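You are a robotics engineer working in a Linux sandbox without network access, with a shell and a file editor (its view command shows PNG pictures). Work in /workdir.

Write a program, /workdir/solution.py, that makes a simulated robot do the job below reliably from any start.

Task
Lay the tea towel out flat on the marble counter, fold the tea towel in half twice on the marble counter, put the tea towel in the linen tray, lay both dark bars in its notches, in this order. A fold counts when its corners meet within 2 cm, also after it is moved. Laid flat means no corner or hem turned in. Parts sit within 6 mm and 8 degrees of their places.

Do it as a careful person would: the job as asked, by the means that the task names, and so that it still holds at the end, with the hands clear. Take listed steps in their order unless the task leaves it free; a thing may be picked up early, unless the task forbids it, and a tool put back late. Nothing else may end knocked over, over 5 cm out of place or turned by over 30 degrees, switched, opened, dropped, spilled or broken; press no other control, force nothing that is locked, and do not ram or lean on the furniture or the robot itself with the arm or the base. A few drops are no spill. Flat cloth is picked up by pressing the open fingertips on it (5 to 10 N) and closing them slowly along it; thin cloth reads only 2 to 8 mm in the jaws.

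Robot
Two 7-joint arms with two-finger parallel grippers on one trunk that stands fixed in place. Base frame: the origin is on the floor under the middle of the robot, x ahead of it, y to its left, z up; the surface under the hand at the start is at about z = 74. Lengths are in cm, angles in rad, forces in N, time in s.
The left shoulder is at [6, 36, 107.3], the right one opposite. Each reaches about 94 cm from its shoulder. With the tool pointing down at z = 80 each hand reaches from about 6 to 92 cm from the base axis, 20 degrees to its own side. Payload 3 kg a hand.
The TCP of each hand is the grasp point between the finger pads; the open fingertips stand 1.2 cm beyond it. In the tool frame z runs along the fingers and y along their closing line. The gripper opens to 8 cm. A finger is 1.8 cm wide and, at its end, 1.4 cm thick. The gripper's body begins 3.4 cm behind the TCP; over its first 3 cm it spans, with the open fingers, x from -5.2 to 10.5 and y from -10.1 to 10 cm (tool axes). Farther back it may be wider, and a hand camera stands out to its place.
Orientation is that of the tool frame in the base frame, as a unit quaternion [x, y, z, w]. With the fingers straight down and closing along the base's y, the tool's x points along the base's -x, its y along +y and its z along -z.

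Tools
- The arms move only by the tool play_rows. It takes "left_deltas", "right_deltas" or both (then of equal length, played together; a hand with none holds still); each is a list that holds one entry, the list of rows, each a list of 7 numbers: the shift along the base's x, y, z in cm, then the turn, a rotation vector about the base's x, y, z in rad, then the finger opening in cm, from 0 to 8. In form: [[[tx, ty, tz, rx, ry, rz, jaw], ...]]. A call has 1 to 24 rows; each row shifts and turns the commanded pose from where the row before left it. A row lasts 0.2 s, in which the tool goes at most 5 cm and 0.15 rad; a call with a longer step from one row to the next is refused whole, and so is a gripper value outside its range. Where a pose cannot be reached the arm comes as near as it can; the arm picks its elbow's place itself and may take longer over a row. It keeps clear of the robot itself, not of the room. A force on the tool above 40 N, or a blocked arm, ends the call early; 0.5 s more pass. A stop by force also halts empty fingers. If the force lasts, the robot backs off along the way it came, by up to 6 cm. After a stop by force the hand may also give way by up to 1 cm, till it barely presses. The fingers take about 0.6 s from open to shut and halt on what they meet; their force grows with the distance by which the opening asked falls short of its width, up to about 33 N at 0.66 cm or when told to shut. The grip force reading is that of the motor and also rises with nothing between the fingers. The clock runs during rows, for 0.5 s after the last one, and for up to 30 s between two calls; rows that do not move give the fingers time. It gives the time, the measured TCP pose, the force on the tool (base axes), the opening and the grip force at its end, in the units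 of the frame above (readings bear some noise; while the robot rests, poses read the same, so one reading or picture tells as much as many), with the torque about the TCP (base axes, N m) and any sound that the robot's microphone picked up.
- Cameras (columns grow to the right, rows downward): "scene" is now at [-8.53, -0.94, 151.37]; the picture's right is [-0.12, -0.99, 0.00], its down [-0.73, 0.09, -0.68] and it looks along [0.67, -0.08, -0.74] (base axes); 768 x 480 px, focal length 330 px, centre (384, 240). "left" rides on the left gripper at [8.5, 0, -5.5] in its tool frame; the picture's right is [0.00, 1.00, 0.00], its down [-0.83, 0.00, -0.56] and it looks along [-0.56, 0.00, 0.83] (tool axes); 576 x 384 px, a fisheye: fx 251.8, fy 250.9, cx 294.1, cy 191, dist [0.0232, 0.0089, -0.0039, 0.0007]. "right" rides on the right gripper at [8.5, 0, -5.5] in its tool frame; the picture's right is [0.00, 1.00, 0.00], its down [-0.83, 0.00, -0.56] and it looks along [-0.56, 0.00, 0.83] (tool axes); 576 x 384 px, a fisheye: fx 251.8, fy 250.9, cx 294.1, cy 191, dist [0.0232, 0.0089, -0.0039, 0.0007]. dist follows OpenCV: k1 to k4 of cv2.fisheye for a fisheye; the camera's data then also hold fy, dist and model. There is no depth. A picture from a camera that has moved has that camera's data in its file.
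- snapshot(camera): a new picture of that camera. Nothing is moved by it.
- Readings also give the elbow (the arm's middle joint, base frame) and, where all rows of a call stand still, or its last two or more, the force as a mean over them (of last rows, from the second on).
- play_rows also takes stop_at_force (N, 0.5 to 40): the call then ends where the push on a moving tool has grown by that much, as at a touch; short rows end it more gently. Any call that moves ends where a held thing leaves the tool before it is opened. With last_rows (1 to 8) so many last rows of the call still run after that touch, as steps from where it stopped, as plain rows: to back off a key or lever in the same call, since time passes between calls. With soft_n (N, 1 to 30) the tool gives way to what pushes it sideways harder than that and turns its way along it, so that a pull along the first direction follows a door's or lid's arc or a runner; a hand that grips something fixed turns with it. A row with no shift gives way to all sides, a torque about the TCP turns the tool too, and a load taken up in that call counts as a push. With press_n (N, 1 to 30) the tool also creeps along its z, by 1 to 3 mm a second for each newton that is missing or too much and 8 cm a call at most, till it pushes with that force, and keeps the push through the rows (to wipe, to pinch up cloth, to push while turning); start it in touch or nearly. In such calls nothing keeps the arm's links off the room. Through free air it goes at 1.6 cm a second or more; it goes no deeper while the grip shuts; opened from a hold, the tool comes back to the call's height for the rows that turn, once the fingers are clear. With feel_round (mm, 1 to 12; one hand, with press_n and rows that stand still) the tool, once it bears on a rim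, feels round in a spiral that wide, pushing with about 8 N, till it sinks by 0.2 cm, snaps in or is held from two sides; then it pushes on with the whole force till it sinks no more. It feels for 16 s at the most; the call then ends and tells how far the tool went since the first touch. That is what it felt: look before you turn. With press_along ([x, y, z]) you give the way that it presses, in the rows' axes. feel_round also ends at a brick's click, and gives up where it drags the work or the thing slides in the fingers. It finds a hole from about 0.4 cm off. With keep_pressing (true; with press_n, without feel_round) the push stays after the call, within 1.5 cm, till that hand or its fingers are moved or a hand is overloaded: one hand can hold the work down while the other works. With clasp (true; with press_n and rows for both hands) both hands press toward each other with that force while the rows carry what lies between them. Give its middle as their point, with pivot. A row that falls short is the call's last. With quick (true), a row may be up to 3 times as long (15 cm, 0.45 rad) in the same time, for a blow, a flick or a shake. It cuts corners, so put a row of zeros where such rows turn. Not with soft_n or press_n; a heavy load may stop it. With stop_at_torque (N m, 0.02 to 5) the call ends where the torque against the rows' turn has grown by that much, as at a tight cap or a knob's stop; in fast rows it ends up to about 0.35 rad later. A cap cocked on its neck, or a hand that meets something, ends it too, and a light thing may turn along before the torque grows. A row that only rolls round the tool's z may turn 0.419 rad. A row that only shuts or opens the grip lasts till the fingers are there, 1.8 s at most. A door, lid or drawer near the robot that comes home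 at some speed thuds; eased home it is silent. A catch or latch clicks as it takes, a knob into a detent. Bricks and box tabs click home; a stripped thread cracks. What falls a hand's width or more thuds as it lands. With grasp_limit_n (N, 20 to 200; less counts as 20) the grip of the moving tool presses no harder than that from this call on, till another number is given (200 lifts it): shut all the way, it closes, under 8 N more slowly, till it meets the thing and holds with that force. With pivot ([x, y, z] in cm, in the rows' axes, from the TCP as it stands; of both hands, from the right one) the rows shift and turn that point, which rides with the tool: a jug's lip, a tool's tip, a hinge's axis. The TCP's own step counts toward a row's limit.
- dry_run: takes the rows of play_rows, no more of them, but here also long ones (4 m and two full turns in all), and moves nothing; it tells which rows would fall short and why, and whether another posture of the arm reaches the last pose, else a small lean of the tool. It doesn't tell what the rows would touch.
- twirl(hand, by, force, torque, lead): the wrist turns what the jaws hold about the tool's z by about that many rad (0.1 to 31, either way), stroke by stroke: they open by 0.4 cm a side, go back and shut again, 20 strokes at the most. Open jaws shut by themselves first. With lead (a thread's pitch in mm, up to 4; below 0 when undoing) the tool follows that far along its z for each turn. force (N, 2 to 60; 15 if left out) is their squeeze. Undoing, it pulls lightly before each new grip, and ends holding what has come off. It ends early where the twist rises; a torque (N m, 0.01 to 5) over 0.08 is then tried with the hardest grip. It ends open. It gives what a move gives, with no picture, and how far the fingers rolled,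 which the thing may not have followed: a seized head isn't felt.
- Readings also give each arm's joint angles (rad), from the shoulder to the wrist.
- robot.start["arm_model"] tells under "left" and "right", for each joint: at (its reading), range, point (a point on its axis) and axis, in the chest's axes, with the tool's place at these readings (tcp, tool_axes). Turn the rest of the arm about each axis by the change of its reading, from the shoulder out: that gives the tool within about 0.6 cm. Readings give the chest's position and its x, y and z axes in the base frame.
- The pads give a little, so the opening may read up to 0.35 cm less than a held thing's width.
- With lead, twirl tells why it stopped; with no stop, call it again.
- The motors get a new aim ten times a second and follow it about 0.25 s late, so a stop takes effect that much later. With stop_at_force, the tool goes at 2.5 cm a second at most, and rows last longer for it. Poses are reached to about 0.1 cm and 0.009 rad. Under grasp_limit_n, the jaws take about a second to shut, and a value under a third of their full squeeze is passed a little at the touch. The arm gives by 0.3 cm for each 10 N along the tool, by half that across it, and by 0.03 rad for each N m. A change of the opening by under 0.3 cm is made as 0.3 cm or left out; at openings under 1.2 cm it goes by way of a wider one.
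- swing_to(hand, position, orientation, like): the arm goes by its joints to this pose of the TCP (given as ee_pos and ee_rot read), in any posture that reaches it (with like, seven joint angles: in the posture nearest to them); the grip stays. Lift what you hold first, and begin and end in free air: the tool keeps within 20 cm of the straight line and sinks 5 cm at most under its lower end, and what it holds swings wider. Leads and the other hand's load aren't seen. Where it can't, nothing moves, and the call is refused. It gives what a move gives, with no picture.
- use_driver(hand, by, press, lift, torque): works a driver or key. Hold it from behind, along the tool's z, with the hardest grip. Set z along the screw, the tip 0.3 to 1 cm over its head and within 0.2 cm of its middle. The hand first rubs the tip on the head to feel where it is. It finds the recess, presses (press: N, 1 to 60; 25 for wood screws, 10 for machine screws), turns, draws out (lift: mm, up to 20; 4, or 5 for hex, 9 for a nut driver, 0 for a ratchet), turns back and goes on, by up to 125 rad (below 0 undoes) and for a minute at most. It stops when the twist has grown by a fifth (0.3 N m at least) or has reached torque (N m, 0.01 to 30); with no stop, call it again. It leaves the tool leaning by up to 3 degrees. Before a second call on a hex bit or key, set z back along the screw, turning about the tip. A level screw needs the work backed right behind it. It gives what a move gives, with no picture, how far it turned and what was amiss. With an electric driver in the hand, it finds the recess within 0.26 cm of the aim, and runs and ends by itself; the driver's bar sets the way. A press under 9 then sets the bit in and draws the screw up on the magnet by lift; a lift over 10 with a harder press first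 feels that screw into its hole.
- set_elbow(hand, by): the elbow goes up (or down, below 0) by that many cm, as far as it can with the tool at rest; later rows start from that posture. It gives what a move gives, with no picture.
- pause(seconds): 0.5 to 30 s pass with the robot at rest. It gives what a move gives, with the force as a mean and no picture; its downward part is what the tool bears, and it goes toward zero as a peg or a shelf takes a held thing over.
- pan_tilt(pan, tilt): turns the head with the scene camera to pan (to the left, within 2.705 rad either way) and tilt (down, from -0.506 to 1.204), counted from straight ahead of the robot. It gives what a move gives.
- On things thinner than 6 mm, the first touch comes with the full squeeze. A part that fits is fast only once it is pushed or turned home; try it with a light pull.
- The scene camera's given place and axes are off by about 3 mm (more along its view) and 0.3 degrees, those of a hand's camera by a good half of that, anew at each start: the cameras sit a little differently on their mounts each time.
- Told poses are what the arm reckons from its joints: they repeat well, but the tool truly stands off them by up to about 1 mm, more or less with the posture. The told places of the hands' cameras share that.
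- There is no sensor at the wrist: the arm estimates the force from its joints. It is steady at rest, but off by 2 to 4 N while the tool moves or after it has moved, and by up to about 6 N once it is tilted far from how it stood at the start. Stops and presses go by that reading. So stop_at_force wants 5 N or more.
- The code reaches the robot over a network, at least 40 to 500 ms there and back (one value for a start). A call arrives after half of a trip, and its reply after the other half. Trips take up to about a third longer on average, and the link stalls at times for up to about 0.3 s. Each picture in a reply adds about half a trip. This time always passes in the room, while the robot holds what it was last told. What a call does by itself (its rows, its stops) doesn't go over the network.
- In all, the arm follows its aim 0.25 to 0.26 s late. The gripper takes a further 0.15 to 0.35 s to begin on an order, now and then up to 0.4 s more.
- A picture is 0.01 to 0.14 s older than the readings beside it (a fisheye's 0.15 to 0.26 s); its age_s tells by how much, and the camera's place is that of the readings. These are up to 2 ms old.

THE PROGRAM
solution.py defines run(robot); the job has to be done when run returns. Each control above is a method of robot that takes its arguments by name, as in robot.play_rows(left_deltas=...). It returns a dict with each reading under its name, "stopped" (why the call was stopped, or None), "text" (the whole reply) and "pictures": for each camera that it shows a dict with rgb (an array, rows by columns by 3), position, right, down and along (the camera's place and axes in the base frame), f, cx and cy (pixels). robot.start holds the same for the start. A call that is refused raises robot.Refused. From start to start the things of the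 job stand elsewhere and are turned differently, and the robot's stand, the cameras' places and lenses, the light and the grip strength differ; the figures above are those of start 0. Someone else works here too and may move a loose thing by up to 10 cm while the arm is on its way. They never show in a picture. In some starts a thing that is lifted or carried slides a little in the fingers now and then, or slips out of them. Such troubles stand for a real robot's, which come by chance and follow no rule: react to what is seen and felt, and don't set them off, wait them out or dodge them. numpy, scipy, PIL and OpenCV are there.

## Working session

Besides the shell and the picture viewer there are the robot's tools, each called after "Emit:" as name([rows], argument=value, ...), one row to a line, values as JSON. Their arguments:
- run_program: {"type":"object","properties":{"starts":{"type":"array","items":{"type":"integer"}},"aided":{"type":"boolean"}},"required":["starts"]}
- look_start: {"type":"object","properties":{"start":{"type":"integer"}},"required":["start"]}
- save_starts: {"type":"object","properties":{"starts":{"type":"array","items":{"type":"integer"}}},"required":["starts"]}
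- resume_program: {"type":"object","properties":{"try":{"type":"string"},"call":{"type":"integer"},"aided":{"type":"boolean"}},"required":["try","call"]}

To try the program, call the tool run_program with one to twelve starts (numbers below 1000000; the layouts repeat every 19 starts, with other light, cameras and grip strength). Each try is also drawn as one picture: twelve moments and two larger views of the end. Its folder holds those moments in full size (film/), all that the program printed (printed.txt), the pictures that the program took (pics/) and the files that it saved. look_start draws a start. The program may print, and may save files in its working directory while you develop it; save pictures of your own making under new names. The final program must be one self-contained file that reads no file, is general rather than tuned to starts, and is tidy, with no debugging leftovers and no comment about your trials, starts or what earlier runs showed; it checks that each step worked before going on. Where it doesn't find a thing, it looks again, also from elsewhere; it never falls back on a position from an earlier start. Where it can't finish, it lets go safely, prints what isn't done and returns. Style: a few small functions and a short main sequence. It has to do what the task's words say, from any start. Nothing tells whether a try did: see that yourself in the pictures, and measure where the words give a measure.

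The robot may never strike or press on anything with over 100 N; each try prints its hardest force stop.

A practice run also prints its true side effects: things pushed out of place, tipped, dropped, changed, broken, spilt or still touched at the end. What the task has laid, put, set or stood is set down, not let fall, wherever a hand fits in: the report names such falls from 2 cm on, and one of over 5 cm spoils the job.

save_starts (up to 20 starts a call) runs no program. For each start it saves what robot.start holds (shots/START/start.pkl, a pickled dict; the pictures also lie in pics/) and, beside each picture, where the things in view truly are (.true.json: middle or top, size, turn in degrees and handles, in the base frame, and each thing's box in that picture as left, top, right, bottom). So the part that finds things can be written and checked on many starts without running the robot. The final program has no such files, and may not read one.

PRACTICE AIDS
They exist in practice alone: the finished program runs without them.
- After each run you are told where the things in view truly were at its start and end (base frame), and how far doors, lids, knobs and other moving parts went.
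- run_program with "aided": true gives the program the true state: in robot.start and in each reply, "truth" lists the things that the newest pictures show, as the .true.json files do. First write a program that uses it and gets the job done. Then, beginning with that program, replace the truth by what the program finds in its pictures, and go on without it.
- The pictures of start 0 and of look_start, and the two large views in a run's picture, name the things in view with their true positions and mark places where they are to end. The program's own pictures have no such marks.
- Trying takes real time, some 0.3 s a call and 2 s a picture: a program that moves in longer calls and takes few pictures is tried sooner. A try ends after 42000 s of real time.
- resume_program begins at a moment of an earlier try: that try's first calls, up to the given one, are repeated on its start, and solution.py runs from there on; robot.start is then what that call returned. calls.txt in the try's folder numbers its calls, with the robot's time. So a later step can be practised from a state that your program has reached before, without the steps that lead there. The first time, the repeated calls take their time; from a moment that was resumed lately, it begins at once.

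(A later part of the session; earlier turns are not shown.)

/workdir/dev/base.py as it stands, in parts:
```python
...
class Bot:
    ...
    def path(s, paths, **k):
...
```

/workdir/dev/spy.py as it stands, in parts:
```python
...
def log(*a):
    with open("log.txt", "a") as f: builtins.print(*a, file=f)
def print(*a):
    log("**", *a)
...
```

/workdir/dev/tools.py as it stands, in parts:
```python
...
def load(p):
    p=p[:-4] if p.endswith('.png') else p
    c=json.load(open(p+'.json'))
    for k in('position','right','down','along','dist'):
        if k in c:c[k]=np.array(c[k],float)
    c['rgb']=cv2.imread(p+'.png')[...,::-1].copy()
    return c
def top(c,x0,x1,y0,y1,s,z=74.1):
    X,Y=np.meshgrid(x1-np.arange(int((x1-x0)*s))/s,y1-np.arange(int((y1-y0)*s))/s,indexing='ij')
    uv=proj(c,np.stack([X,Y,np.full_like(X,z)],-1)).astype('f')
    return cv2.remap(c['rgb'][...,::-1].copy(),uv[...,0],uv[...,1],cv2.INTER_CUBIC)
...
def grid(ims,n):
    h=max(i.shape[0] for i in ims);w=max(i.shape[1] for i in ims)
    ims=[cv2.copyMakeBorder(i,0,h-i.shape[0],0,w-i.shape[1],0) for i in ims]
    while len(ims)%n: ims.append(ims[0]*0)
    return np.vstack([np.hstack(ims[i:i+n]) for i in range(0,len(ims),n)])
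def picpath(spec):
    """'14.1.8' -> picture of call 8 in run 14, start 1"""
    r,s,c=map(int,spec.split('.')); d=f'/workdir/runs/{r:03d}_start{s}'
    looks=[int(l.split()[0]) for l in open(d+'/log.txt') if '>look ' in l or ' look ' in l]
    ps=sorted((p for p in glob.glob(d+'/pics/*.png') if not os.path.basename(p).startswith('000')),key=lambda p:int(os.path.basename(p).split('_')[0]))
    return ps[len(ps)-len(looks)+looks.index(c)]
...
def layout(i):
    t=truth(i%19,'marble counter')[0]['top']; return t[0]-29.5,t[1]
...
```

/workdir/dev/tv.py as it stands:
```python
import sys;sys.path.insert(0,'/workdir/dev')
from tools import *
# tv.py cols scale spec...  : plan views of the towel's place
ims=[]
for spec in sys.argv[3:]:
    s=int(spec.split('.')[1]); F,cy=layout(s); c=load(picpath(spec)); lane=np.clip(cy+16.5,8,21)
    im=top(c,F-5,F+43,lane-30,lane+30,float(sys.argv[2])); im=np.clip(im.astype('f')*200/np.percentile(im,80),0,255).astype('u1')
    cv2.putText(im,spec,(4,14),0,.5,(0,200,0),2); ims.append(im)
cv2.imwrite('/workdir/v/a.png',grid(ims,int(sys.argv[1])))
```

```bash
cd /workdir; sed -i 's/top(c,F-5,F+43,lane-30,lane+30,/top(c,F-5,F+43,lane-30,lane+38,/' dev/tv.py; python dev/tv.py 4 6 42.0.31 42.1.33 42.1.52 42.6.114 42.7.31 42.9.31 42.10.74 42.13.72 42.15.37 42.15.56 42.6.32 42.14.31; for s in 1 15 6; do awk '/^(8|9|1[0-9]|2[0-9]|3[0-9]) /&&/pinch>grip|trail|lay_diag|take_tail>view>see|look left/{print; getline; if($0~/ T /)print}' runs/042_start$s/log.txt | sed 's/spread>spread_by_corner>//' | cut -c1-140 | head -24; echo; done
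```

```text
8 [0] spread>overview>view>see_cloth>look left
10 [0] look left
14 [20] pinch>grip L[49.5,38.1,75.4] F[-3,-2,6] o0.21
      T [[48.9,38.6,74.0],[60.8,33.0,74.1],[70.7,47.9,74.1],[62.8,39.4,79.1]] 0.21 80.4
15 [25] trail>move L[48.3,-8.2,135.6] F[0,0,-1] o0.21 R[45.5,-26.2,103.9] F[-1,1,0] o8.0
      T [[47.5,-8.3,133.3],[40.8,-11.3,97.1],[50.5,-12.0,82.6],[42.5,-9.9,104.0]] 0.08 136.1
16 [27] trail>rest
      T [[47.5,-8.3,133.4],[42.5,-7.5,97.1],[51.2,-5.7,82.8],[44.6,-6.7,104.1]] 0.08 136.1
17 [32] trail>move L[48.5,45.8,101.0] F[-3,1,1] o0.18
      T [[47.6,45.9,98.8],[42.5,32.4,74.2],[49.8,17.1,74.2],[45.3,40.2,74.1]] 0.22 101.4
19 [0] take_tail>view>see_cloth>look right
25 [50] take_tail>pinch>grip R[51.1,19.8,75.4] F[0,0,10] o0.23
      T [[47.6,45.9,98.8],[42.5,32.4,74.3],[51.7,18.2,74.1],[45.3,40.2,74.1]] 0.21 101.4
26 [52] lay_diagonal>rise>move R[50.9,19.5,81.4] F[-2,1,-1] o0.23
      T [[47.6,45.9,98.8],[42.9,30.1,74.4],[51.5,18.0,80.1],[45.7,38.4,74.1]] 0.2 101.4
27 [55] lay_diagonal>move L[36.4,46.7,106.0] F[-2,-1,-2] o0.18 R[36.6,5.4,106.0] F[-2,-2,2] o0.23
      T [[35.7,46.9,103.7],[31.3,16.5,81.6],[36.6,3.8,104.7],[31.3,26.0,80.4]] 0.25 106.4
28 [56] lay_diagonal>rest
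      T [[35.7,46.9,103.7],[32.1,16.4,81.4],[36.6,3.8,104.7],[32.9,26.0,80.2]] 0.24 106.4
29 [61] lay_diagonal>move L[63.5,46.8,81.0] F[0,0,0] o0.18 R[63.4,5.4,81.1] F[1,1,-1] o0.23
      T [[62.9,46.9,78.5],[47.5,19.6,74.1],[63.4,3.8,79.8],[47.3,27.1,74.1]] 0.36 81.8
30 [62] lay_diagonal>release>grip R[63.4,5.4,81.1] F[1,1,-1] o4.03
      T [[62.9,46.9,78.5],[47.5,19.6,74.1],[62.6,-2.0,74.1],[47.3,27.1,74.1]] 0.4 81.8
31 [64] lay_diagonal>release>rise>move R[63.4,5.5,88.0] F[0,0,-1] o4.03

8 [0] spread>overview>view>see_cloth>look left
10 [0] look left
14 [22] pinch>grip L[60.2,39.9,75.4] F[-1,0,8] o0.0
      T [[59.5,40.9,74.0],[70.2,35.9,74.1],[83.6,50.1,74.1],[77.4,47.4,77.9]] 0.2 80.4
18 [34] pinch>grip L[60.9,40.4,75.4] F[0,-2,7] o0.41
      T [[60.5,40.7,74.1],[70.2,35.9,74.1],[83.6,50.1,74.1],[77.1,48.3,76.2]] 0.2 80.5
19 [40] trail>move L[63.4,-5.0,135.6] F[1,-1,0] o0.24 R[60.5,-23.0,104.0] F[-2,-1,2] o8.01
      T [[63.8,-4.7,134.2],[60.6,-7.9,95.5],[66.4,-6.8,81.4],[57.9,-6.6,104.3]] 0.07 136.0
20 [41] trail>rest
      T [[63.8,-4.6,134.2],[58.4,-3.1,95.9],[63.9,2.3,82.2],[56.6,-4.5,104.6]] 0.08 135.9
21 [47] trail>move L[63.5,49.1,101.1] F[-1,-3,0] o0.24
      T [[63.4,49.7,99.8],[59.2,29.9,74.4],[61.5,18.2,74.1],[56.0,42.5,74.1]] 0.23 100.9
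23 [0] take_tail>view>see_cloth>look right
      T [[63.4,49.7,99.7],[59.2,30.0,74.4],[61.5,18.2,74.1],[56.0,42.5,74.1]] 0.23 100.9
29 [66] take_tail>pinch>grip R[62.7,20.9,75.4] F[0,-1,6] o0.26
      T [[63.4,49.6,99.7],[59.1,30.0,74.4],[63.5,19.6,74.1],[56.0,42.5,74.1]] 0.22 100.9
30 [67] lay_diagonal>rise>move R[62.6,20.8,81.4] F[0,0,-2] o0.24
      T [[63.4,49.6,99.7],[58.9,29.0,76.1],[63.4,19.6,80.1],[55.7,40.9,74.1]] 0.22 100.9
31 [70] lay_diagonal>move L[51.6,50.0,106.1] F[-1,-1,1] o0.24 R[51.5,6.5,106.1] F[-1,-2,0] o0.24
      T [[51.6,50.6,104.8],[47.1,14.8,100.6],[51.4,5.0,104.8],[40.4,23.5,95.5]] 0.28 106.5
32 [72] lay_diagonal>rest
      T [[51.6,50.6,104.8],[47.5,15.0,100.4],[51.5,5.0,104.8],[41.3,23.5,94.4]] 0.28 106.5
33 [76] lay_diagonal>move L[78.4,50.1,81.0] F[0,0,1] o0.24 R[78.5,6.6,81.0] F[0,-2,0] o0.24
      T [[78.4,50.6,79.7],[75.7,17.6,75.1],[78.8,5.4,79.5],[64.0,23.8,75.8]] 0.29 81.2

8 [0] spread>overview>view>see_cloth>look left
10 [0] look left
14 [22] pinch>grip L[50.3,11.8,75.5] F[-2,-1,7] o0.46
      T [[44.7,14.1,74.1],[59.5,10.9,74.2],[68.0,27.4,74.1],[58.6,15.3,80.2]] 0.2 80.4
15 [27] trail>move L[53.1,-6.2,137.7] F[-3,0,0] o0.24 R[50.3,-36.0,104.0] F[1,1,-2] o7.99
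      T [[52.5,-2.0,132.6],[47.9,-5.0,103.6],[55.0,-10.0,90.2],[56.6,-6.3,107.6]] 0.09 138.8
16 [29] trail>move L[53.1,-21.2,135.7] F[-3,0,0] o0.24 R[50.3,-36.0,104.0] F[2,-1,-2] o7.99
      T [[55.0,-18.0,130.0],[51.1,-18.9,102.3],[58.5,-32.6,89.7],[57.3,-22.5,106.4]] 0.1 137.2
17 [30] trail>rest
      T [[54.9,-18.2,129.7],[52.2,-19.2,102.3],[58.3,-26.4,89.0],[57.1,-20.7,106.3]] 0.08 137.1
18 [35] trail>move L[53.2,32.8,101.0] F[-2,-1,0] o0.24
      T [[52.1,37.8,96.5],[54.2,26.1,74.1],[54.4,9.7,74.5],[52.3,28.8,74.3]] 0.22 101.8
20 [0] take_tail>view>see_cloth>look right
      T [[52.1,37.8,96.5],[54.2,26.1,74.1],[54.4,9.7,74.5],[52.3,28.8,74.3]] 0.22 101.8
24 [54] take_tail>pinch>grip R[57.5,12.2,75.5] F[0,-1,9] o0.54
      T [[52.1,37.8,96.5],[54.2,26.1,74.1],[55.8,11.9,76.2],[52.3,28.8,74.3]] 0.2 101.8
25 [55] lay_diagonal>rise>move R[57.3,12.0,81.5] F[-1,-1,-2] o0.49
      T [[52.0,37.8,96.5],[54.3,26.1,74.1],[55.6,11.8,82.2],[52.3,28.6,74.3]] 0.19 101.8
26 [59] lay_diagonal>move L[41.3,31.8,106.1] F[-1,-1,0] o0.24 R[41.4,-4.5,105.9] F[1,0,-1] o0.46
      T [[40.2,36.8,101.7],[39.7,2.9,85.5],[41.5,-6.0,106.7],[42.5,22.4,76.2]] 0.13 107.2
27 [60] lay_diagonal>rest
      T [[40.1,36.8,101.7],[39.2,2.9,85.4],[41.6,-5.9,106.7],[41.2,22.6,76.1]] 0.13 107.2
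28 [65] lay_diagonal>move L[68.2,31.8,81.0] F[-1,-2,0] o0.24 R[68.2,-4.5,81.1] F[-1,0,0] o0.46
      T [[66.7,36.8,76.7],[53.7,2.9,74.4],[68.3,-6.0,81.8],[50.4,25.1,74.1]] 0.37 82.4
```

View /workdir/v/a.png

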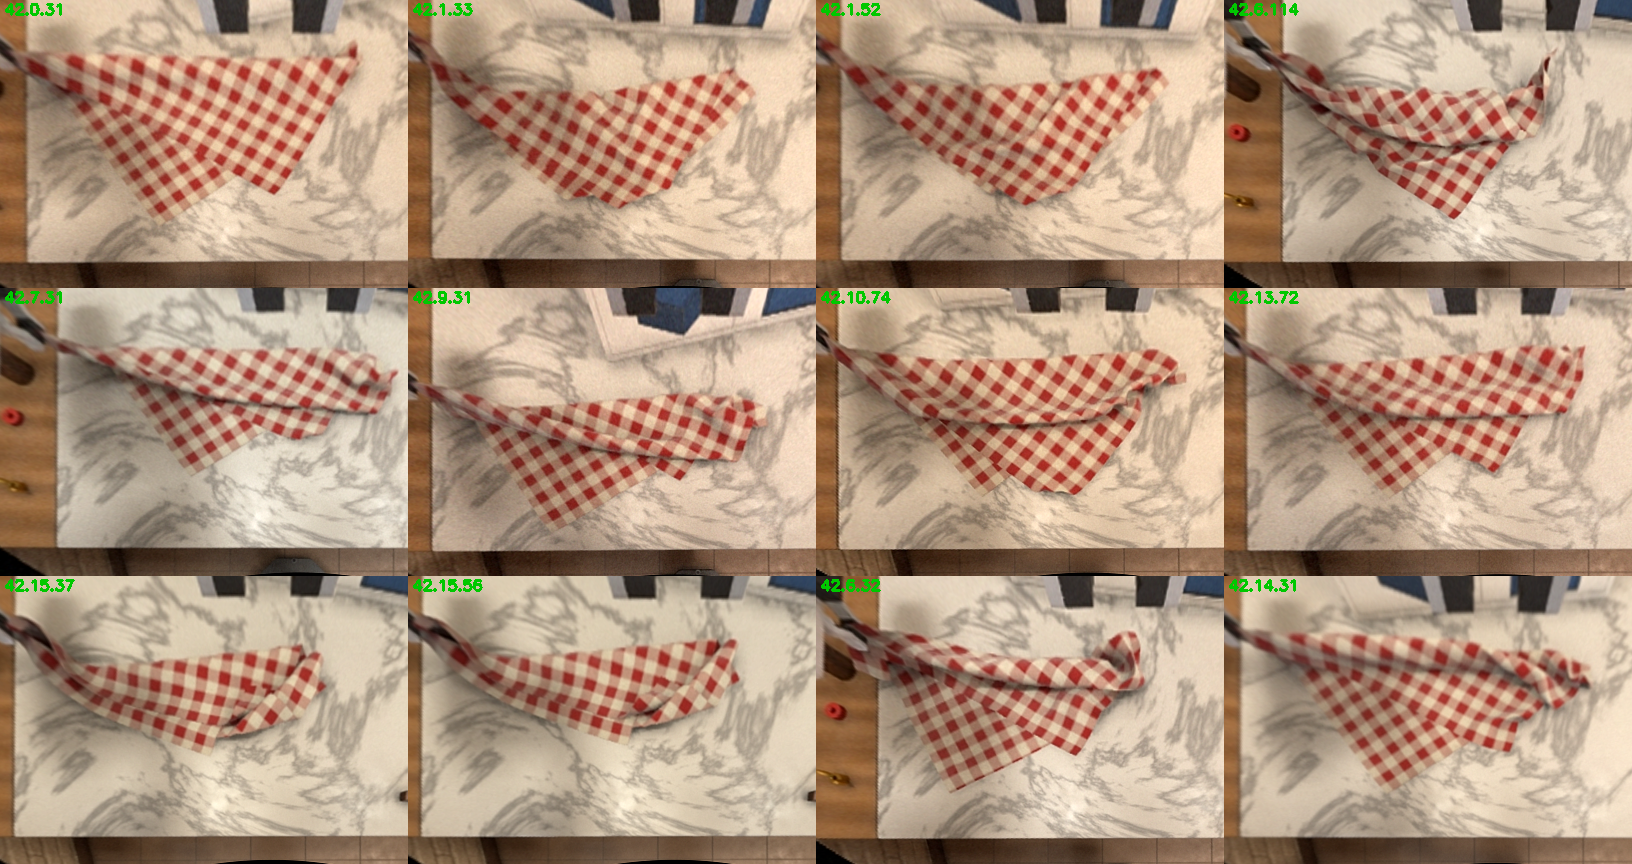

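```bash
cd /workdir; f(){ awk -v a=$2 -v b=$3 '/^[0-9]/{p=($1>=a&&$1<=b)} p' runs/042_start$1/log.txt | grep -v "^      [$4]" | sed 's/spread>//; s/spread_by_corner>//; s/lay_bars>//;s/move_bar>//; s/, /,/g' | cut -c1-${5:-170}; echo; }; f 6 8 10 YB 230; f 7 61 71 YBT; f 9 11 14 YBT;  f 0 98 102 YB; f 14 148 152 YB; f 10 280 294 T
```

```text
8 [0] overview>view>see_cloth>look left
   corners [([49.4,9.2],22,(1,0),0.062),([54.8,24.9],-117,(0,0),0.09),([44.4,15.1],-51,(0,1),0.09),([65.3,7.9],52,(0,0),0.124),([65.6,27.5],-165,(0,0),0.127)]
9 [10] move L[51.0,9.8,87.0] F[-1,1,0] o5.97
10 [0] look left
   fit_corner [49.6,9.2] 27 (1,0) 0.116

61 [134] lay_flat>slip_off>grip L[34.8,28.6,76.2] F[0,0,1] o1.43 R[34.7,-12.7,76.3] F[-2,0,0] o1.4
62 [136] lay_flat>slip_off L[30.3,28.6,76.2] F[1,0,-1] o1.43 R[30.3,-12.7,76.3] F[0,2,0] o1.4
63 [138] lay_flat>slip_off>rise>move L[35.3,28.5,85.7] F[0,0,0] o1.43 R[38.0,-12.7,88.0] F[0,0,-2] o1.4
** Spreading the towel again: the left hand did not get where it was sent
64 [139] put_down>release>grip L[35.3,28.6,85.7] F[0,0,0] o4.05 R[38.0,-12.7,88.0] F[0,0,-2] o4.0
65 [140] put_down>release>rise>move L[35.5,28.5,85.8] F[-1,0,-1] o4.05 R[38.0,-12.7,88.0] F[-1,0,-2] o4.0
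66 [143] overview>move R[40.7,-36.0,104.0] F[0,0,-1] o4.0
67 [145] overview>view>move L[35.8,27.4,86.8] F[1,0,-2] o1.54
68 [145] overview>move L[36.0,27.7,87.5] F[0,-1,-2] o1.54
** Starting over with the towel: the left hand did not get where it was sent
69 [147] put_down>release>grip L[36.0,27.7,87.5] F[0,-1,-2] o4.05 R[40.7,-35.9,104.0] F[1,0,0] o4.0
70 [148] put_down>release>rise>move L[36.4,27.6,87.4] F[-2,-1,-1] o4.05 R[40.7,-35.9,103.9] F[1,-1,0] o4.0
** Not done: the towel is not folded and in the tray,and no bar is laid
71 [148] move L[36.6,28.1,88.2] F[-1,-2,0] o4.05
**  (globals().get("trial") or _run)(Spy(robot))          ~~~~~~~~~~~~~~~~~~~~~~~~~~~~~~~~^^^^^^^^^^^^   File "solution.py",line 1126,in trial     arms.move(left=[parked(

11 [14] pinch>touch_down>move L[36.6,31.4,80.6] F[0,0,1] o4.83
12 [16] pinch>touch_down>feel L[36.6,31.4,76.1] F[0,-1,1] o4.83
13 [19] pinch>press L[37.9,32.5,75.4] F[2,-2,3] o1.23
14 [20] pinch>grip L[37.9,32.5,75.4] F[-1,0,6] o0.66 STOP stopped in row 1 (left hand): the force on the tool passed its limit a

98 [244] trail>move L[58.3,36.1,101.1] F[-1,1,0] o0.18
      T [[53.4,33.1,76.7],[64.7,32.3,75.0],[53.2,29.7,74.6],[57.7,37.3,81.7]] 0.11 101.0
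99 [246] take_tail>view>move R[56.2,-5.9,102.0] F[0,-1,1] o1.5
      T [[53.4,33.1,76.7],[64.7,32.3,75.0],[53.2,29.7,74.6],[57.8,37.4,81.7]] 0.12 101.0
100 [0] take_tail>view>see_cloth>look right
   corners [([52.4,28.7],47,(0,0),0.11)]
101 [251] take_tail>pinch>touch_down>move R[56.8,21.0,99.2] F[-2,-8,3] o6.97
      T [[53.4,33.0,76.7],[64.7,32.3,75.0],[53.2,29.8,74.6],[57.7,37.5,81.6]] 0.11 101.0
** Spreading the towel again: the right hand did not get where it was sent
102 [254] put_down>move L[58.3,36.4,101.0] F[0,2,0] o0.18 STOP stopped in row 2 (left hand): the arm was blocked (hand on the other a
      T [[53.3,33.1,76.7],[64.7,32.3,75.0],[53.2,29.8,74.6],[57.8,37.5,81.7]] 0.11 101.0

148 [404] take_tail>pinch>touch_down>move R[58.2,18.8,100.8] F[-1,0,-2] o6.99
      T [[59.6,47.8,76.2],[58.5,51.4,78.5],[55.5,47.7,74.7],[52.7,43.5,74.7]] 0.13 101.0
149 [409] take_tail>pinch>touch_down>move R[60.1,30.6,99.6] F[0,0,-2] o6.99
      T [[59.6,47.9,76.2],[58.5,51.5,78.5],[55.5,47.7,74.7],[52.7,43.5,74.7]] 0.13 101.0
150 [415] take_tail>pinch>touch_down>move R[61.5,39.8,98.6] F[-3,1,-3] o6.99
      T [[59.5,47.8,76.2],[58.5,51.5,78.5],[55.5,47.7,74.7],[52.7,43.5,74.7]] 0.13 101.0
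151 [416] take_tail>pinch>touch_down>move R[61.4,39.8,98.6] F[-3,2,-3] o6.99
      T [[59.6,47.9,76.2],[58.5,51.5,78.5],[55.5,47.7,74.7],[52.7,43.5,74.7]] 0.13 101.0
** Spreading the towel again: the right hand did not get where it was sent
152 [418] put_down>move L[58.6,47.5,101.2] F[-1,1,-2] o0.22 STOP stopped in row 4 (right hand): the force on the tool passed its limit 
      T [[59.3,47.4,76.4],[58.5,49.6,78.6],[55.3,45.1,74.1],[52.3,42.0,74.7]] 0.12 101.2

280 [700] release>grip R[79.6,-37.0,79.0] F[1,0,2] o3.12
281 [701] release>rise>move R[79.5,-36.9,88.0] F[1,0,1] o3.12
282 [704] see_tray>move R[56.7,-34.8,106.0] F[1,-1,-1] o7.99
283 [0] see_tray>look right
   find_boxes (28.0,22.8) 74.0 [73.45,-36.96,0.04]
   bar_shift 0.3
   bar_shift None
   find_boxes (24.4,1.6) 74.0 [55.29,-25.51,82.35]
   find_boxes (24.4,1.6) 77.3 [54.79,-25.16,82.09]
284 [708] take_bar>move R[54.8,-28.4,94.0] F[0,0,0] o3.14
285 [0] take_bar>look right
   fit_box [55.43,-25.33,82.34]
286 [709] take_bar>move R[55.3,-25.3,79.5] F[1,0,1] o3.14
287 [712] take_bar>feel R[55.2,-25.3,75.7] F[2,0,0] o3.14
288 [713] take_bar>grip R[55.2,-25.3,75.7] F[0,-1,2] o1.51
      B [79.6,-36.7,78.0,-90.0,0.0] [55.1,-25.4,74.8,82.0,0.0]
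289 [714] seat_bar>move R[61.4,-31.4,81.6] F[1,1,-1] o0.0 STOP stopped in row 6 (right hand): the held thing left the tool; the comma
      B [79.6,-36.7,78.0,-90.0,0.0] [56.1,-28.4,74.8,94.0,0.0]
** Laying a bar again: stopped in row 6 (right hand): the held thing left the tool
290 [716] release>grip R[61.5,-31.4,81.6] F[2,1,-1] o3.1
291 [717] release>rise>move R[61.4,-31.4,88.0] F[1,0,0] o3.1
292 [720] see_tray>move R[56.5,-34.8,105.9] F[1,1,0] o7.97
293 [0] see_tray>look right
   find_boxes (28.0,22.8) 74.0 [73.47,-36.94,-0.0]
   bar_shift 0.25
   bar_shift None
   find_boxes (24.4,1.6) 74.0 [56.01,-28.42,93.6]
   find_boxes (24.4,1.6) 77.3 [55.2,-27.67,93.2]
294 [724] take_bar>move R[56.2,-31.4,94.0] F[1,0,0] o3.07
```

```bash
cd /workdir; grep -h "^ *14[ :]" runs/042_start9/calls.txt | cut -c1-300; grep -i -n "force" runs/042_start9/calls.txt | head -5 | cut -c1-250; g(){ echo "== $1"; awk '/lay_bars/{p=1} p' runs/042_start$1/log.txt | grep -E "feel|press|take_bar>grip|STOP|fit_box|^\*\*|      [BY] " | sed 's/lay_bars>//;s/move_bar>//; s/, /,/g; s/stopped in row//; s/\[[0-9]*\] //' | cut -c1-100 | head -${2:-14}; }; g 0 12; g 4 16; g 13 10; g 14 34; g 6 30; g 2 20
```

```text
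14 19.5 s play_rows
== 0
   fit_box [51.48,-43.13,86.9]
148 take_bar>feel R[51.3,-43.1,75.7] F[1,0,2] o3.16
149 take_bar>grip R[51.3,-43.1,75.7] F[1,0,2] o1.51
      B [51.3,-42.7,74.8,-93.0,0.0] [56.5,-46.5,74.8,-92.0,0.0]
      B [79.5,-46.7,80.6,-90.0,0.0] [56.5,-46.5,74.8,-92.0,0.0]
151 seat_bar>feel R[79.5,-47.2,78.9] F[0,0,0] o1.51 STOP  7 (right hand): the force on the tool chan
      B [79.5,-46.8,78.0,-90.0,0.0] [56.5,-46.5,74.8,-92.0,0.0]
   fit_box [56.63,-46.93,87.8]
159 take_bar>feel R[56.4,-46.9,76.6] F[-1,1,3] o3.11 STOP  8 (right hand): the force on the tool cha
** Laying a bar again: something is in the fingers' way
   fit_box [56.61,-47.0,87.83]
167 take_bar>feel R[56.3,-47.0,76.4] F[0,0,2] o3.13 STOP  8 (right hand): the force on the tool chan
== 4
   fit_box [46.26,-42.96,89.25]
141 take_bar>feel R[46.0,-43.0,75.7] F[0,0,1] o3.1
142 take_bar>grip R[46.0,-43.0,75.7] F[-1,0,1] o1.54
      B [45.9,-42.7,74.8,-91.0,0.0] [51.3,-41.4,74.8,-88.0,0.0]
143 seat_bar>move R[49.0,-42.8,81.5] F[-1,-2,0] o0.0 STOP  4 (right hand): the held thing left the t
      B [46.0,-42.7,74.8,-90.0,0.0] [51.3,-41.4,74.8,-88.0,0.0]
** Laying a bar again:  4 (right hand): the held thing left the tool
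   fit_box [46.08,-43.01,89.17]
151 take_bar>feel R[45.9,-43.0,75.7] F[-1,0,1] o3.1
152 take_bar>grip R[45.9,-43.0,75.7] F[-1,-1,2] o1.54
      B [45.8,-42.7,74.8,-91.0,0.0] [51.3,-41.4,74.8,-88.0,0.0]
153 seat_bar>move R[49.1,-43.0,81.5] F[-2,0,0] o0.0 STOP  4 (right hand): the held thing left the to
      B [45.8,-42.7,74.8,-89.0,0.0] [51.3,-41.4,74.8,-88.0,0.0]
** Laying a bar again:  4 (right hand): the held thing left the tool
   fit_box [45.89,-42.86,90.7]
161 take_bar>feel R[45.7,-42.9,75.6] F[-1,1,2] o3.16
== 13
   fit_box [55.37,-30.2,90.2]
245 take_bar>feel R[55.1,-30.2,75.8] F[-3,-2,1] o3.11
246 take_bar>grip R[55.1,-30.2,75.8] F[-2,-2,1] o1.52
      B [55.1,-30.2,74.8,-90.0,0.0] [60.0,-37.9,74.8,-91.0,0.0]
247 seat_bar>move R[61.4,-31.7,81.5] F[-2,-1,1] o0.0 STOP  5 (right hand): the held thing left the t
      B [57.5,-30.6,74.8,-93.0,0.0] [60.1,-37.9,74.8,-91.0,0.0]
** Laying a bar again:  5 (right hand): the held thing left the tool
   fit_box [57.52,-30.67,86.92]
255 take_bar>feel R[57.3,-30.7,76.8] F[-3,-2,1] o3.11 STOP  8 (right hand): the force on the tool ch
** Laying a bar again: something is in the fingers' way
== 14
   fit_box [50.47,-26.74,86.32]
      B [49.1,-20.9,74.8,-93.0,0.0] [54.5,-30.7,74.8,-90.0,0.0]
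166 take_bar>feel R[50.3,-26.7,76.8] F[-1,1,-2] o3.15 STOP  8 (right hand): the force on the tool ch
      B [49.0,-20.6,74.8,-93.0,0.0] [54.5,-30.7,74.8,-90.0,0.0]
** Laying a bar again: something is in the fingers' way
   fit_box [49.02,-20.52,86.56]
174 take_bar>feel R[48.8,-20.6,75.6] F[0,1,-2] o3.11
175 take_bar>grip R[48.8,-20.6,75.7] F[0,1,-2] o1.52
      B [48.8,-20.6,74.8,-93.0,0.0] [54.5,-30.7,74.8,-90.0,0.0]
      B [79.4,-32.0,80.7,-90.0,0.0] [54.5,-30.7,74.8,-90.0,0.0]
177 seat_bar>feel R[79.4,-32.0,78.8] F[0,0,-1] o1.52 STOP  7 (right hand): the force on the tool cha
      B [79.5,-31.9,78.0,-90.0,0.0] [54.5,-30.7,74.8,-90.0,0.0]
      B [79.4,-31.9,78.0,-90.0,0.0] [54.5,-30.7,74.8,-90.0,0.0]
   fit_box [54.52,-31.26,89.37]
185 take_bar>feel R[54.4,-31.3,75.8] F[-1,0,-2] o3.11
186 take_bar>grip R[54.3,-31.3,75.7] F[-1,0,-2] o1.52
      B [79.4,-31.9,78.0,-90.0,0.0] [54.4,-30.7,74.8,-91.0,0.0]
      B [79.4,-31.9,78.0,-90.0,0.0] [79.4,-31.5,80.6,-90.0,0.0]
188 seat_bar>feel R[79.3,-32.0,80.5] F[0,0,-2] o1.52 STOP  4 (right hand): the force on the tool cha
      B [79.4,-31.9,78.0,-90.0,0.0] [79.4,-31.4,79.6,-90.0,0.0]
189 seat_bar>press R[79.5,-32.0,80.5] F[-1,1,4] o1.52
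      B [79.4,-31.9,78.0,-90.0,0.0] [79.5,-31.4,79.6,-91.0,0.0]
      B [79.4,-31.9,78.0,-90.0,0.0] [79.6,-31.4,80.1,-90.0,0.0]
191 seat_bar>feel R[79.6,-32.0,80.5] F[0,1,-2] o1.52 STOP  3 (right hand): the force on the tool cha
      B [79.4,-31.9,78.0,-90.0,0.0] [79.7,-31.4,79.6,-90.0,0.0]
192 seat_bar>press R[79.7,-32.0,80.5] F[-1,1,5] o1.52
      B [79.4,-31.9,78.0,-90.0,0.0] [78.9,-31.4,80.2,-90.0,0.0]
194 seat_bar>feel R[78.9,-32.0,80.5] F[-1,1,-1] o1.52 STOP  3 (right hand): the force on the tool ch
      B [79.4,-31.9,78.0,-90.0,0.0] [78.9,-31.4,79.6,-90.0,0.0]
195 seat_bar>press R[79.0,-32.0,80.5] F[-1,0,4] o1.52
      B [79.4,-31.9,78.0,-90.0,0.0] [79.0,-31.4,79.6,-90.0,0.0]
      B [79.4,-31.9,78.0,-90.0,0.0] [79.9,-31.3,80.3,-90.0,0.0]
197 seat_bar>feel R[79.9,-32.0,80.5] F[-1,1,0] o1.52 STOP  3 (right hand): the force on the tool cha
      B [79.4,-31.9,78.0,-90.0,0.0] [80.0,-31.4,79.6,-90.0,0.0]
== 6
   fit_box [44.32,-49.28,92.65]
204 take_bar>feel R[44.2,-49.3,75.7] F[1,0,1] o3.05
205 take_bar>grip R[44.1,-49.3,75.7] F[1,-1,0] o1.51
      B [44.1,-49.2,74.8,-87.0,0.0] [49.7,-51.8,74.8,-95.0,0.0]
      B [74.5,-52.0,80.7,-90.0,0.0] [49.7,-51.8,74.8,-95.0,0.0]
207 seat_bar>feel R[74.4,-52.0,78.9] F[1,2,1] o1.51 STOP  7 (right hand): the force on the tool chan
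      B [74.4,-52.0,78.0,-90.0,0.0] [49.7,-51.8,74.8,-95.0,0.0]
   fit_box [49.69,-52.11,84.96]
215 take_bar>feel R[49.5,-52.2,75.7] F[-1,1,-1] o3.08
216 take_bar>grip R[49.5,-52.2,75.7] F[-1,1,-1] o1.51
      B [74.4,-52.0,78.0,-90.0,0.0] [49.5,-51.8,74.8,-95.0,0.0]
      B [74.4,-52.0,78.0,-90.0,0.0] [74.4,-51.6,80.6,-90.0,0.0]
218 seat_bar>feel R[74.3,-52.1,80.5] F[2,0,-1] o1.51 STOP  4 (right hand): the force on the tool cha
      B [74.4,-52.0,78.0,-90.0,0.0] [74.3,-51.7,79.6,-90.0,0.0]
219 seat_bar>press R[74.4,-52.1,80.5] F[1,1,6] o1.51
      B [74.4,-52.0,78.0,-90.0,0.0] [74.4,-51.8,79.6,-90.0,0.0]
      B [74.5,-52.0,78.0,-90.0,0.0] [74.5,-51.6,80.2,-90.0,1.0]
221 seat_bar>feel R[74.6,-52.0,80.5] F[0,-1,-1] o1.51 STOP  3 (right hand): the force on the tool ch
      B [74.5,-52.0,78.0,-90.0,0.0] [74.6,-51.7,79.6,-90.0,0.0]
222 seat_bar>press R[74.7,-52.0,80.5] F[0,0,4] o1.51
      B [74.5,-52.0,78.0,-90.0,0.0] [74.7,-51.7,79.6,-90.0,0.0]
      B [74.5,-52.0,78.0,-90.0,0.0] [73.9,-51.7,80.3,-90.0,0.0]
224 seat_bar>feel R[73.9,-52.1,80.5] F[3,-1,0] o1.51 STOP  3 (right hand): the force on the tool cha
      B [74.5,-52.0,78.0,-90.0,0.0] [73.9,-51.7,79.6,-90.0,0.0]
225 seat_bar>press R[73.9,-52.1,80.5] F[1,1,4] o1.51
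      B [74.5,-52.0,78.0,-90.0,0.0] [74.9,-51.7,80.4,-90.0,0.0]
227 seat_bar>feel R[75.0,-52.1,80.5] F[1,-1,0] o1.51 STOP  4 (right hand): the force on the tool cha
      B [74.5,-52.0,78.0,-90.0,0.0] [75.0,-51.7,79.6,-90.0,0.0]
228 seat_bar>press R[75.0,-52.1,80.5] F[2,0,2] o1.51
      B [74.5,-52.0,78.0,-90.0,0.0] [75.0,-51.8,79.6,-90.0,0.0]
== 2
   fit_box [45.59,-32.71,84.32]
129 take_bar>feel R[45.4,-32.7,75.7] F[1,-1,-2] o3.08
130 take_bar>grip R[45.4,-32.8,75.7] F[0,-1,-1] o1.52
      B [45.5,-32.1,74.8,-96.0,0.0] [50.4,-37.3,74.8,-91.0,0.0]
      B [74.2,-41.3,80.6,-90.0,0.0] [50.4,-37.3,74.8,-91.0,0.0]
132 seat_bar>feel R[74.3,-42.0,79.9] F[1,-1,-3] o1.52 STOP  5 (right hand): the force on the tool ch
      B [74.3,-41.4,79.0,-90.0,0.0] [50.4,-37.3,74.8,-91.0,0.0]
      Y [68.4,-42.0,76.3,-90.0]
133 seat_bar>press R[74.2,-42.0,78.9] F[0,0,4] o1.52
      B [74.2,-41.3,78.0,-90.0,0.0] [50.4,-37.3,74.8,-91.0,0.0]
      Y [68.3,-42.0,76.3,-90.0]
140 take_bar>feel R[73.8,-41.4,79.0] F[0,0,0] o3.05
141 take_bar>grip R[73.8,-41.4,79.1] F[0,0,1] o1.52
      B [73.8,-41.3,78.0,-90.0,0.0] [50.4,-37.3,74.8,-91.0,0.0]
      Y [67.8,-42.0,76.3,-90.0]
      B [74.0,-42.1,80.4,-90.0,0.0] [50.4,-37.3,74.8,-91.0,0.0]
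143 seat_bar>feel R[74.0,-42.2,80.1] F[0,0,-1] o1.52 STOP  5 (right hand): the force on the tool cha
      B [73.9,-42.1,79.0,-90.0,0.0] [50.4,-37.3,74.8,-91.0,0.0]
144 seat_bar>press R[74.0,-42.0,79.2] F[-1,-1,-1] o1.52
      B [74.0,-42.0,78.2,-90.0,0.0] [50.4,-37.3,74.8,-91.0,0.0]
```

```bash
cd /workdir; for s in 2 11 14 6 4; do echo $s $(grep "lay_bars>see_tray>look" runs/042_start$s/log.txt | cut -d' ' -f1) $(grep bar_shift runs/042_start$s/log.txt | awk '{print $2}'); done; python - <<'EOF'
import sys;sys.path.insert(0,'/workdir/dev')
from tools import *
ims=[]
for s,k in ((2,-1),(11,-1),(14,2),(6,1),(4,-1),(13,-1)):
    c=[l.split()[0] for l in open(f'runs/042_start{s}/log.txt') if 'lay_bars>see_tray>look' in l][k]
    spec=f'42.{s}.{c}'; F,cy=layout(s); F=round(F); im=top(load(picpath(spec)),F+2,F+46,cy-58,cy-18,11,78.6)
    im=np.clip(im.astype('f')*200/np.percentile(im,80),0,255).astype('u1'); cv2.putText(im,spec,(4,14),0,.5,(0,200,0),2); ims.append(im)
cv2.imwrite('v/a.png',grid(ims,3))
EOF
```

```text
2 125 137 148 160 171 None None 0.7 None 0.08 None 0.07 0.6 0.03 0.0
11 139 150 161 None None 0.2 None 0.2 0.4
14 162 170 181 210 239 None None None None None None None None None None
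6 200 211 240 251 None None None None 0.12 None 0.12 0.35
4 137 147 157 168 176 None None None None None None None None None None
```

View /workdir/v/a.png

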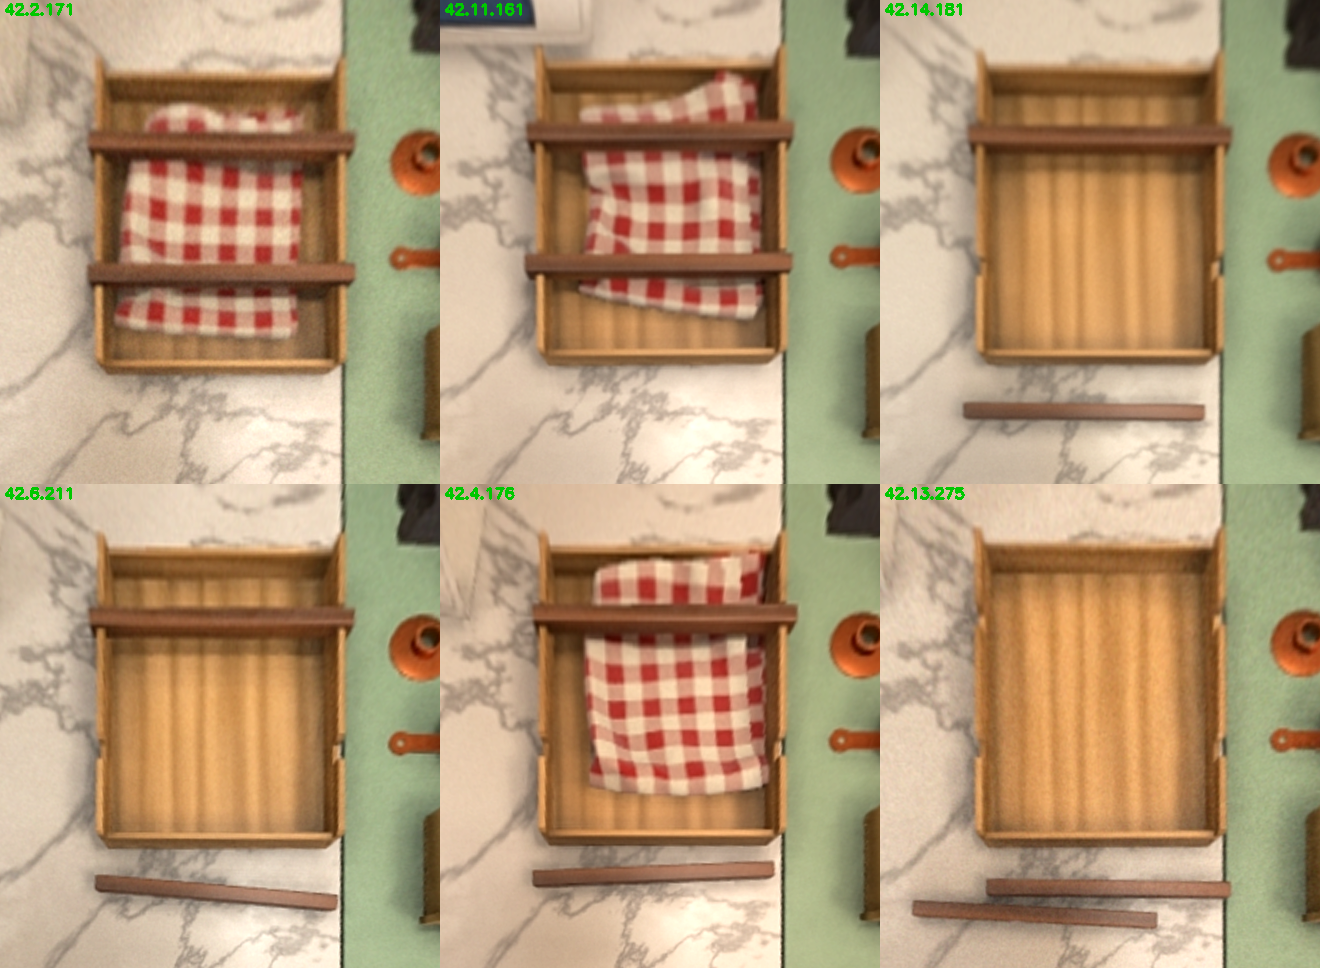

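```bash
cd /workdir; grep -h survey runs/042_start*/log.txt | grep '^  '| tr '\n' ' '; for s in 0 1 6 9 10 13 14 15; do echo $s $(awk '/lay_flat>slip_off>rise/{p=1} p&&/overview>view>see_cloth>look/{print $1; p=0}' runs/042_start$s/log.txt); done; sed -i 's/top(c,F-5,F+43,lane-30,lane+38,/top(c,F-7,F+43,lane-32,lane+32,/' dev/tv.py; python dev/tv.py 4 6.2 42.9.68 42.1.134 42.6.183 42.10.117 42.10.160 42.13.115 42.14.92 42.15.104
```

```text
   survey [45.2,42.0,82.8,8.0]    survey [35.5,51.8,72.0,17.8]    survey [45.5,51.2,83.2,17.2]    survey [40.0,37.0,85.0,8.0]    survey [50.5,51.0,90.2,17.0]    survey [45.2,56.5,81.3,21.0]    survey [50.5,56.8,88.7,21.0]    survey [40.5,46.5,79.9,12.5]    survey [40.5,47.2,80.7,13.2]    survey [40.2,36.8,79.7,8.0]    survey [30.8,37.0,72.1,8.0]    survey [35.2,52.0,65.6,18.0] 0 49
1 134
6 183
9 68
10 49 117 160
13 49 115
14 49 92
15 104
```

View /workdir/v/a.png

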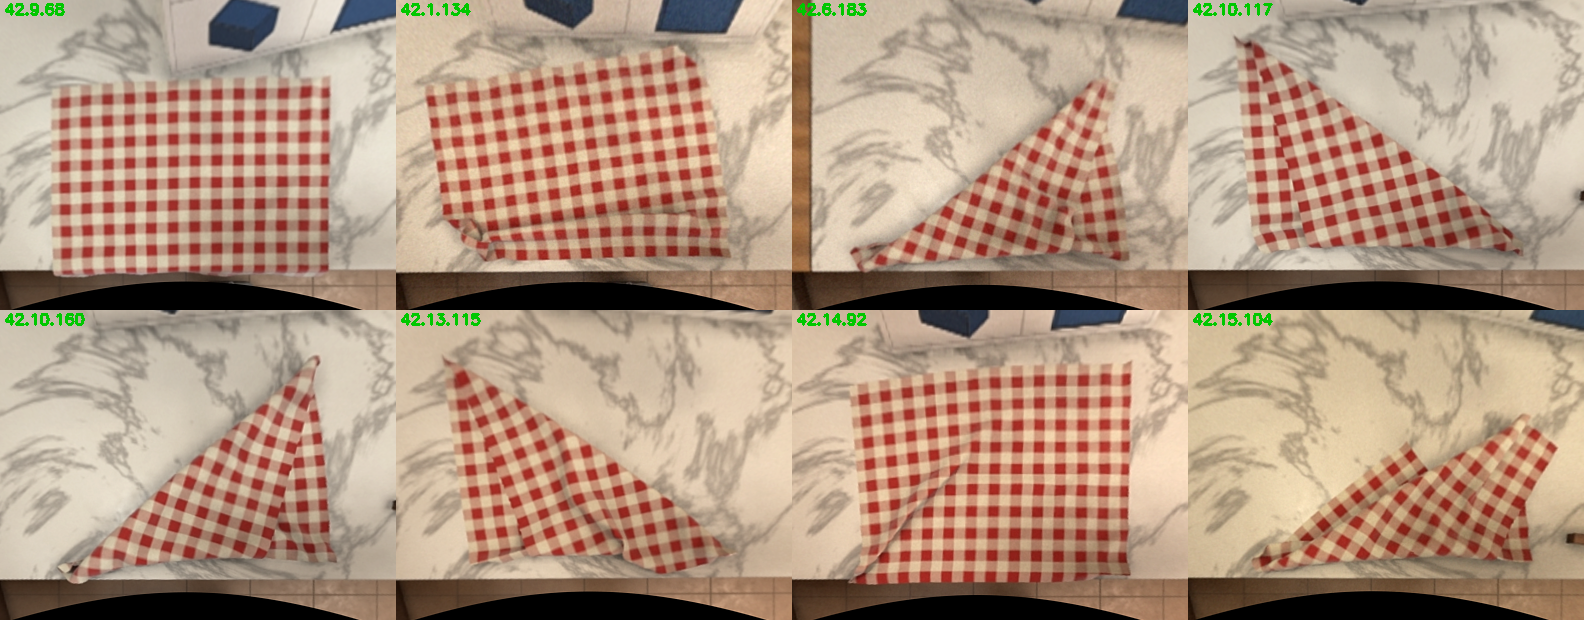

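```bash
cd /workdir; cat > dev/tt.py <<'EOF'
import sys,numpy as np
# tt.py run start from to [regex]: calls with the towel's corners after them
import re
r,s,a,b=map(int,sys.argv[1:5]); pat=sys.argv[5] if len(sys.argv)>5 else ''
rows=[]
for l in open(f'/workdir/runs/{r:03d}_start{s}/log.txt'):
    if l[0].isdigit(): rows.append([int(l.split()[0]),l.strip(),rows[-1][2] if rows else None])
    elif l.startswith('      T'): rows[-1][2]=l.strip()[2:]
for n,l,t in rows:
    if a<=n<=b and re.search(pat,l):
        T=np.array(eval(t.split()[0])); w=l.split()
        print(n,'>'.join(w[2].split('>')[-2:]),' '.join(x for x in w[3:] if x[0] in 'LRo')[:70],'|',t,'sh%.1f'%(np.linalg.norm(T[1]-T[3])-np.linalg.norm(T[0]-T[2])))
EOF
python dev/tt.py 42 2 39 73 'press|rise|lay_flat'; python dev/tt.py 42 4 55 79 'press|rise|look'
```

```text
39 lay_flat>move L[54.5,30.0,115.0] o0.25 R[54.6,-5.0,115.0] o0.25 | [[54.5,31.7,113.7],[54.5,-6.5,113.7],[48.3,-10.2,82.1],[56.8,31.3,81.5]] 0.18 115.0 sh-3.1
40 lay_flat>feel L[54.4,33.1,115.1] o0.25 R[54.4,-8.1,115.0] o0.25 | [[54.4,34.8,113.8],[54.4,-9.5,113.7],[53.0,-10.7,81.1],[55.0,33.8,81.4]] 0.12 115.1 sh-2.0
41 lay_flat>move L[79.5,33.1,110.5] o0.25 R[79.6,-8.1,110.6] o0.25 | [[79.7,34.8,109.2],[79.7,-9.5,109.3],[75.6,-10.2,77.3],[81.0,33.6,76.9]] 0.12 110.5 sh-1.4
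42 lay_flat>rest  | [[79.6,34.7,109.2],[79.7,-9.5,109.2],[79.3,-10.9,76.6],[80.5,33.7,76.8]] 0.12 110.5 sh-2.0
43 lay_flat>move L[44.5,33.1,76.2] o0.25 R[44.5,-8.1,76.2] o0.25 | [[44.5,34.7,74.9],[44.5,-9.6,74.9],[77.0,-11.2,74.9],[77.0,33.8,74.2]] 0.96 76.3 sh-2.0
44 slip_off>grip L[44.5,33.1,76.3] o1.35 R[44.5,-8.1,76.2] o1.35 | [[43.6,34.8,74.1],[43.9,-9.6,75.0],[77.0,-11.2,74.9],[77.0,33.8,74.2]] 0.97 76.4 sh-2.3
45 lay_flat>slip_off L[40.1,33.1,76.3] o1.35 R[40.0,-8.1,76.3] o1.35 | [[42.0,34.7,74.1],[42.2,-9.7,74.1],[77.0,-11.2,74.9],[77.0,33.8,74.2]] 0.98 75.1 sh-2.0
46 rise>move L[40.0,33.2,88.0] o1.35 R[40.0,-8.1,88.0] o1.35 | [[42.0,34.7,74.1],[42.2,-9.7,74.1],[77.0,-11.2,74.9],[77.0,33.8,74.2]] 0.98 75.1 sh-2.0
53 square_up>press L[70.1,31.8,75.4] o0.0 R[45.1,-7.7,75.4] o0.0 | [[42.1,34.8,74.1],[41.4,-10.1,74.1],[76.9,-11.4,74.9],[77.2,34.0,74.2]] 0.99 75.1 sh-1.0
54 rise>move L[70.1,31.8,87.8] o0.0 R[45.0,-7.9,87.7] o0.0 | [[42.1,34.8,74.1],[41.7,-10.0,74.1],[76.9,-11.3,74.9],[77.0,33.9,74.2]] 0.98 75.1 sh-1.4
61 square_up>press L[69.8,31.7,75.4] o0.0 R[44.8,-7.9,75.4] o0.0 | [[42.1,34.8,74.1],[41.3,-10.5,74.1],[76.8,-11.5,74.9],[77.0,33.8,74.2]] 0.99 75.1 sh-1.0
62 rise>move L[69.8,31.7,87.9] o0.0 R[44.7,-8.0,87.7] o0.0 | [[42.1,34.8,74.1],[41.5,-10.3,74.1],[76.8,-11.5,74.9],[76.9,33.7,74.2]] 0.98 75.1 sh-1.4
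69 square_up>press L[69.9,31.5,75.4] o0.0 R[44.9,-8.1,75.4] o0.0 | [[42.1,34.7,74.1],[41.2,-10.6,74.1],[76.6,-11.6,74.9],[77.1,33.7,74.2]] 1.0 75.1 sh-0.7
70 rise>move L[70.0,31.6,87.9] o0.0 R[45.0,-8.2,87.8] o0.0 | [[42.1,34.7,74.1],[41.4,-10.5,74.1],[76.6,-11.6,75.0],[77.0,33.6,74.2]] 0.99 75.1 sh-1.1
55 see_cloth>look  | [[38.6,34.9,74.2],[42.5,-9.0,74.1],[77.2,-8.1,74.1],[73.3,36.8,74.1]] 0.98 75.0 sh-2.6
59 square_up>press L[66.2,34.0,75.3] o0.0 R[45.2,-7.1,75.4] o0.0 | [[38.6,34.9,74.1],[41.8,-9.5,74.1],[77.2,-8.1,74.1],[73.5,36.9,74.1]] 0.99 74.7 sh-1.6
60 rise>move L[66.2,34.0,87.7] o0.0 R[45.1,-7.2,87.8] o0.0 | [[38.6,34.9,74.1],[42.1,-9.3,74.1],[77.2,-8.1,74.1],[73.4,36.9,74.1]] 0.98 74.8 sh-2.0
63 see_cloth>look  | [[38.6,34.9,74.1],[42.1,-9.3,74.1],[77.2,-8.1,74.1],[73.4,36.9,74.1]] 0.98 74.8 sh-2.0
67 square_up>press L[66.2,33.8,75.3] o0.0 R[44.8,-6.9,75.4] o0.0 | [[38.6,34.9,74.1],[41.6,-9.7,74.1],[77.2,-8.2,74.1],[73.6,36.9,74.1]] 0.99 74.6 sh-1.3
68 rise>move L[66.2,34.0,87.8] o0.0 R[44.7,-7.0,87.8] o0.0 | [[38.6,34.9,74.1],[42.0,-9.6,74.1],[77.2,-8.2,74.1],[73.5,36.9,74.1]] 0.99 74.8 sh-1.7
71 see_cloth>look  | [[38.6,34.9,74.1],[42.0,-9.6,74.1],[77.2,-8.2,74.1],[73.5,36.9,74.1]] 0.99 74.8 sh-1.7
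75 square_up>press L[66.2,33.9,75.3] o0.0 R[44.7,-7.1,75.4] o0.0 | [[38.6,35.0,74.0],[41.6,-9.8,74.1],[77.1,-8.1,74.1],[73.7,37.1,74.1]] 1.0 74.6 sh-1.0
76 rise>move L[66.2,34.0,87.7] o0.0 R[44.7,-7.3,87.8] o0.0 | [[38.6,35.0,74.0],[42.0,-9.7,74.1],[77.2,-8.1,74.1],[73.6,37.1,74.1]] 0.99 74.7 sh-1.4
79 see_cloth>look  | [[38.6,35.0,74.0],[42.0,-9.7,74.1],[77.2,-8.1,74.1],[73.6,37.1,74.1]] 0.99 74.7 sh-1.4
```

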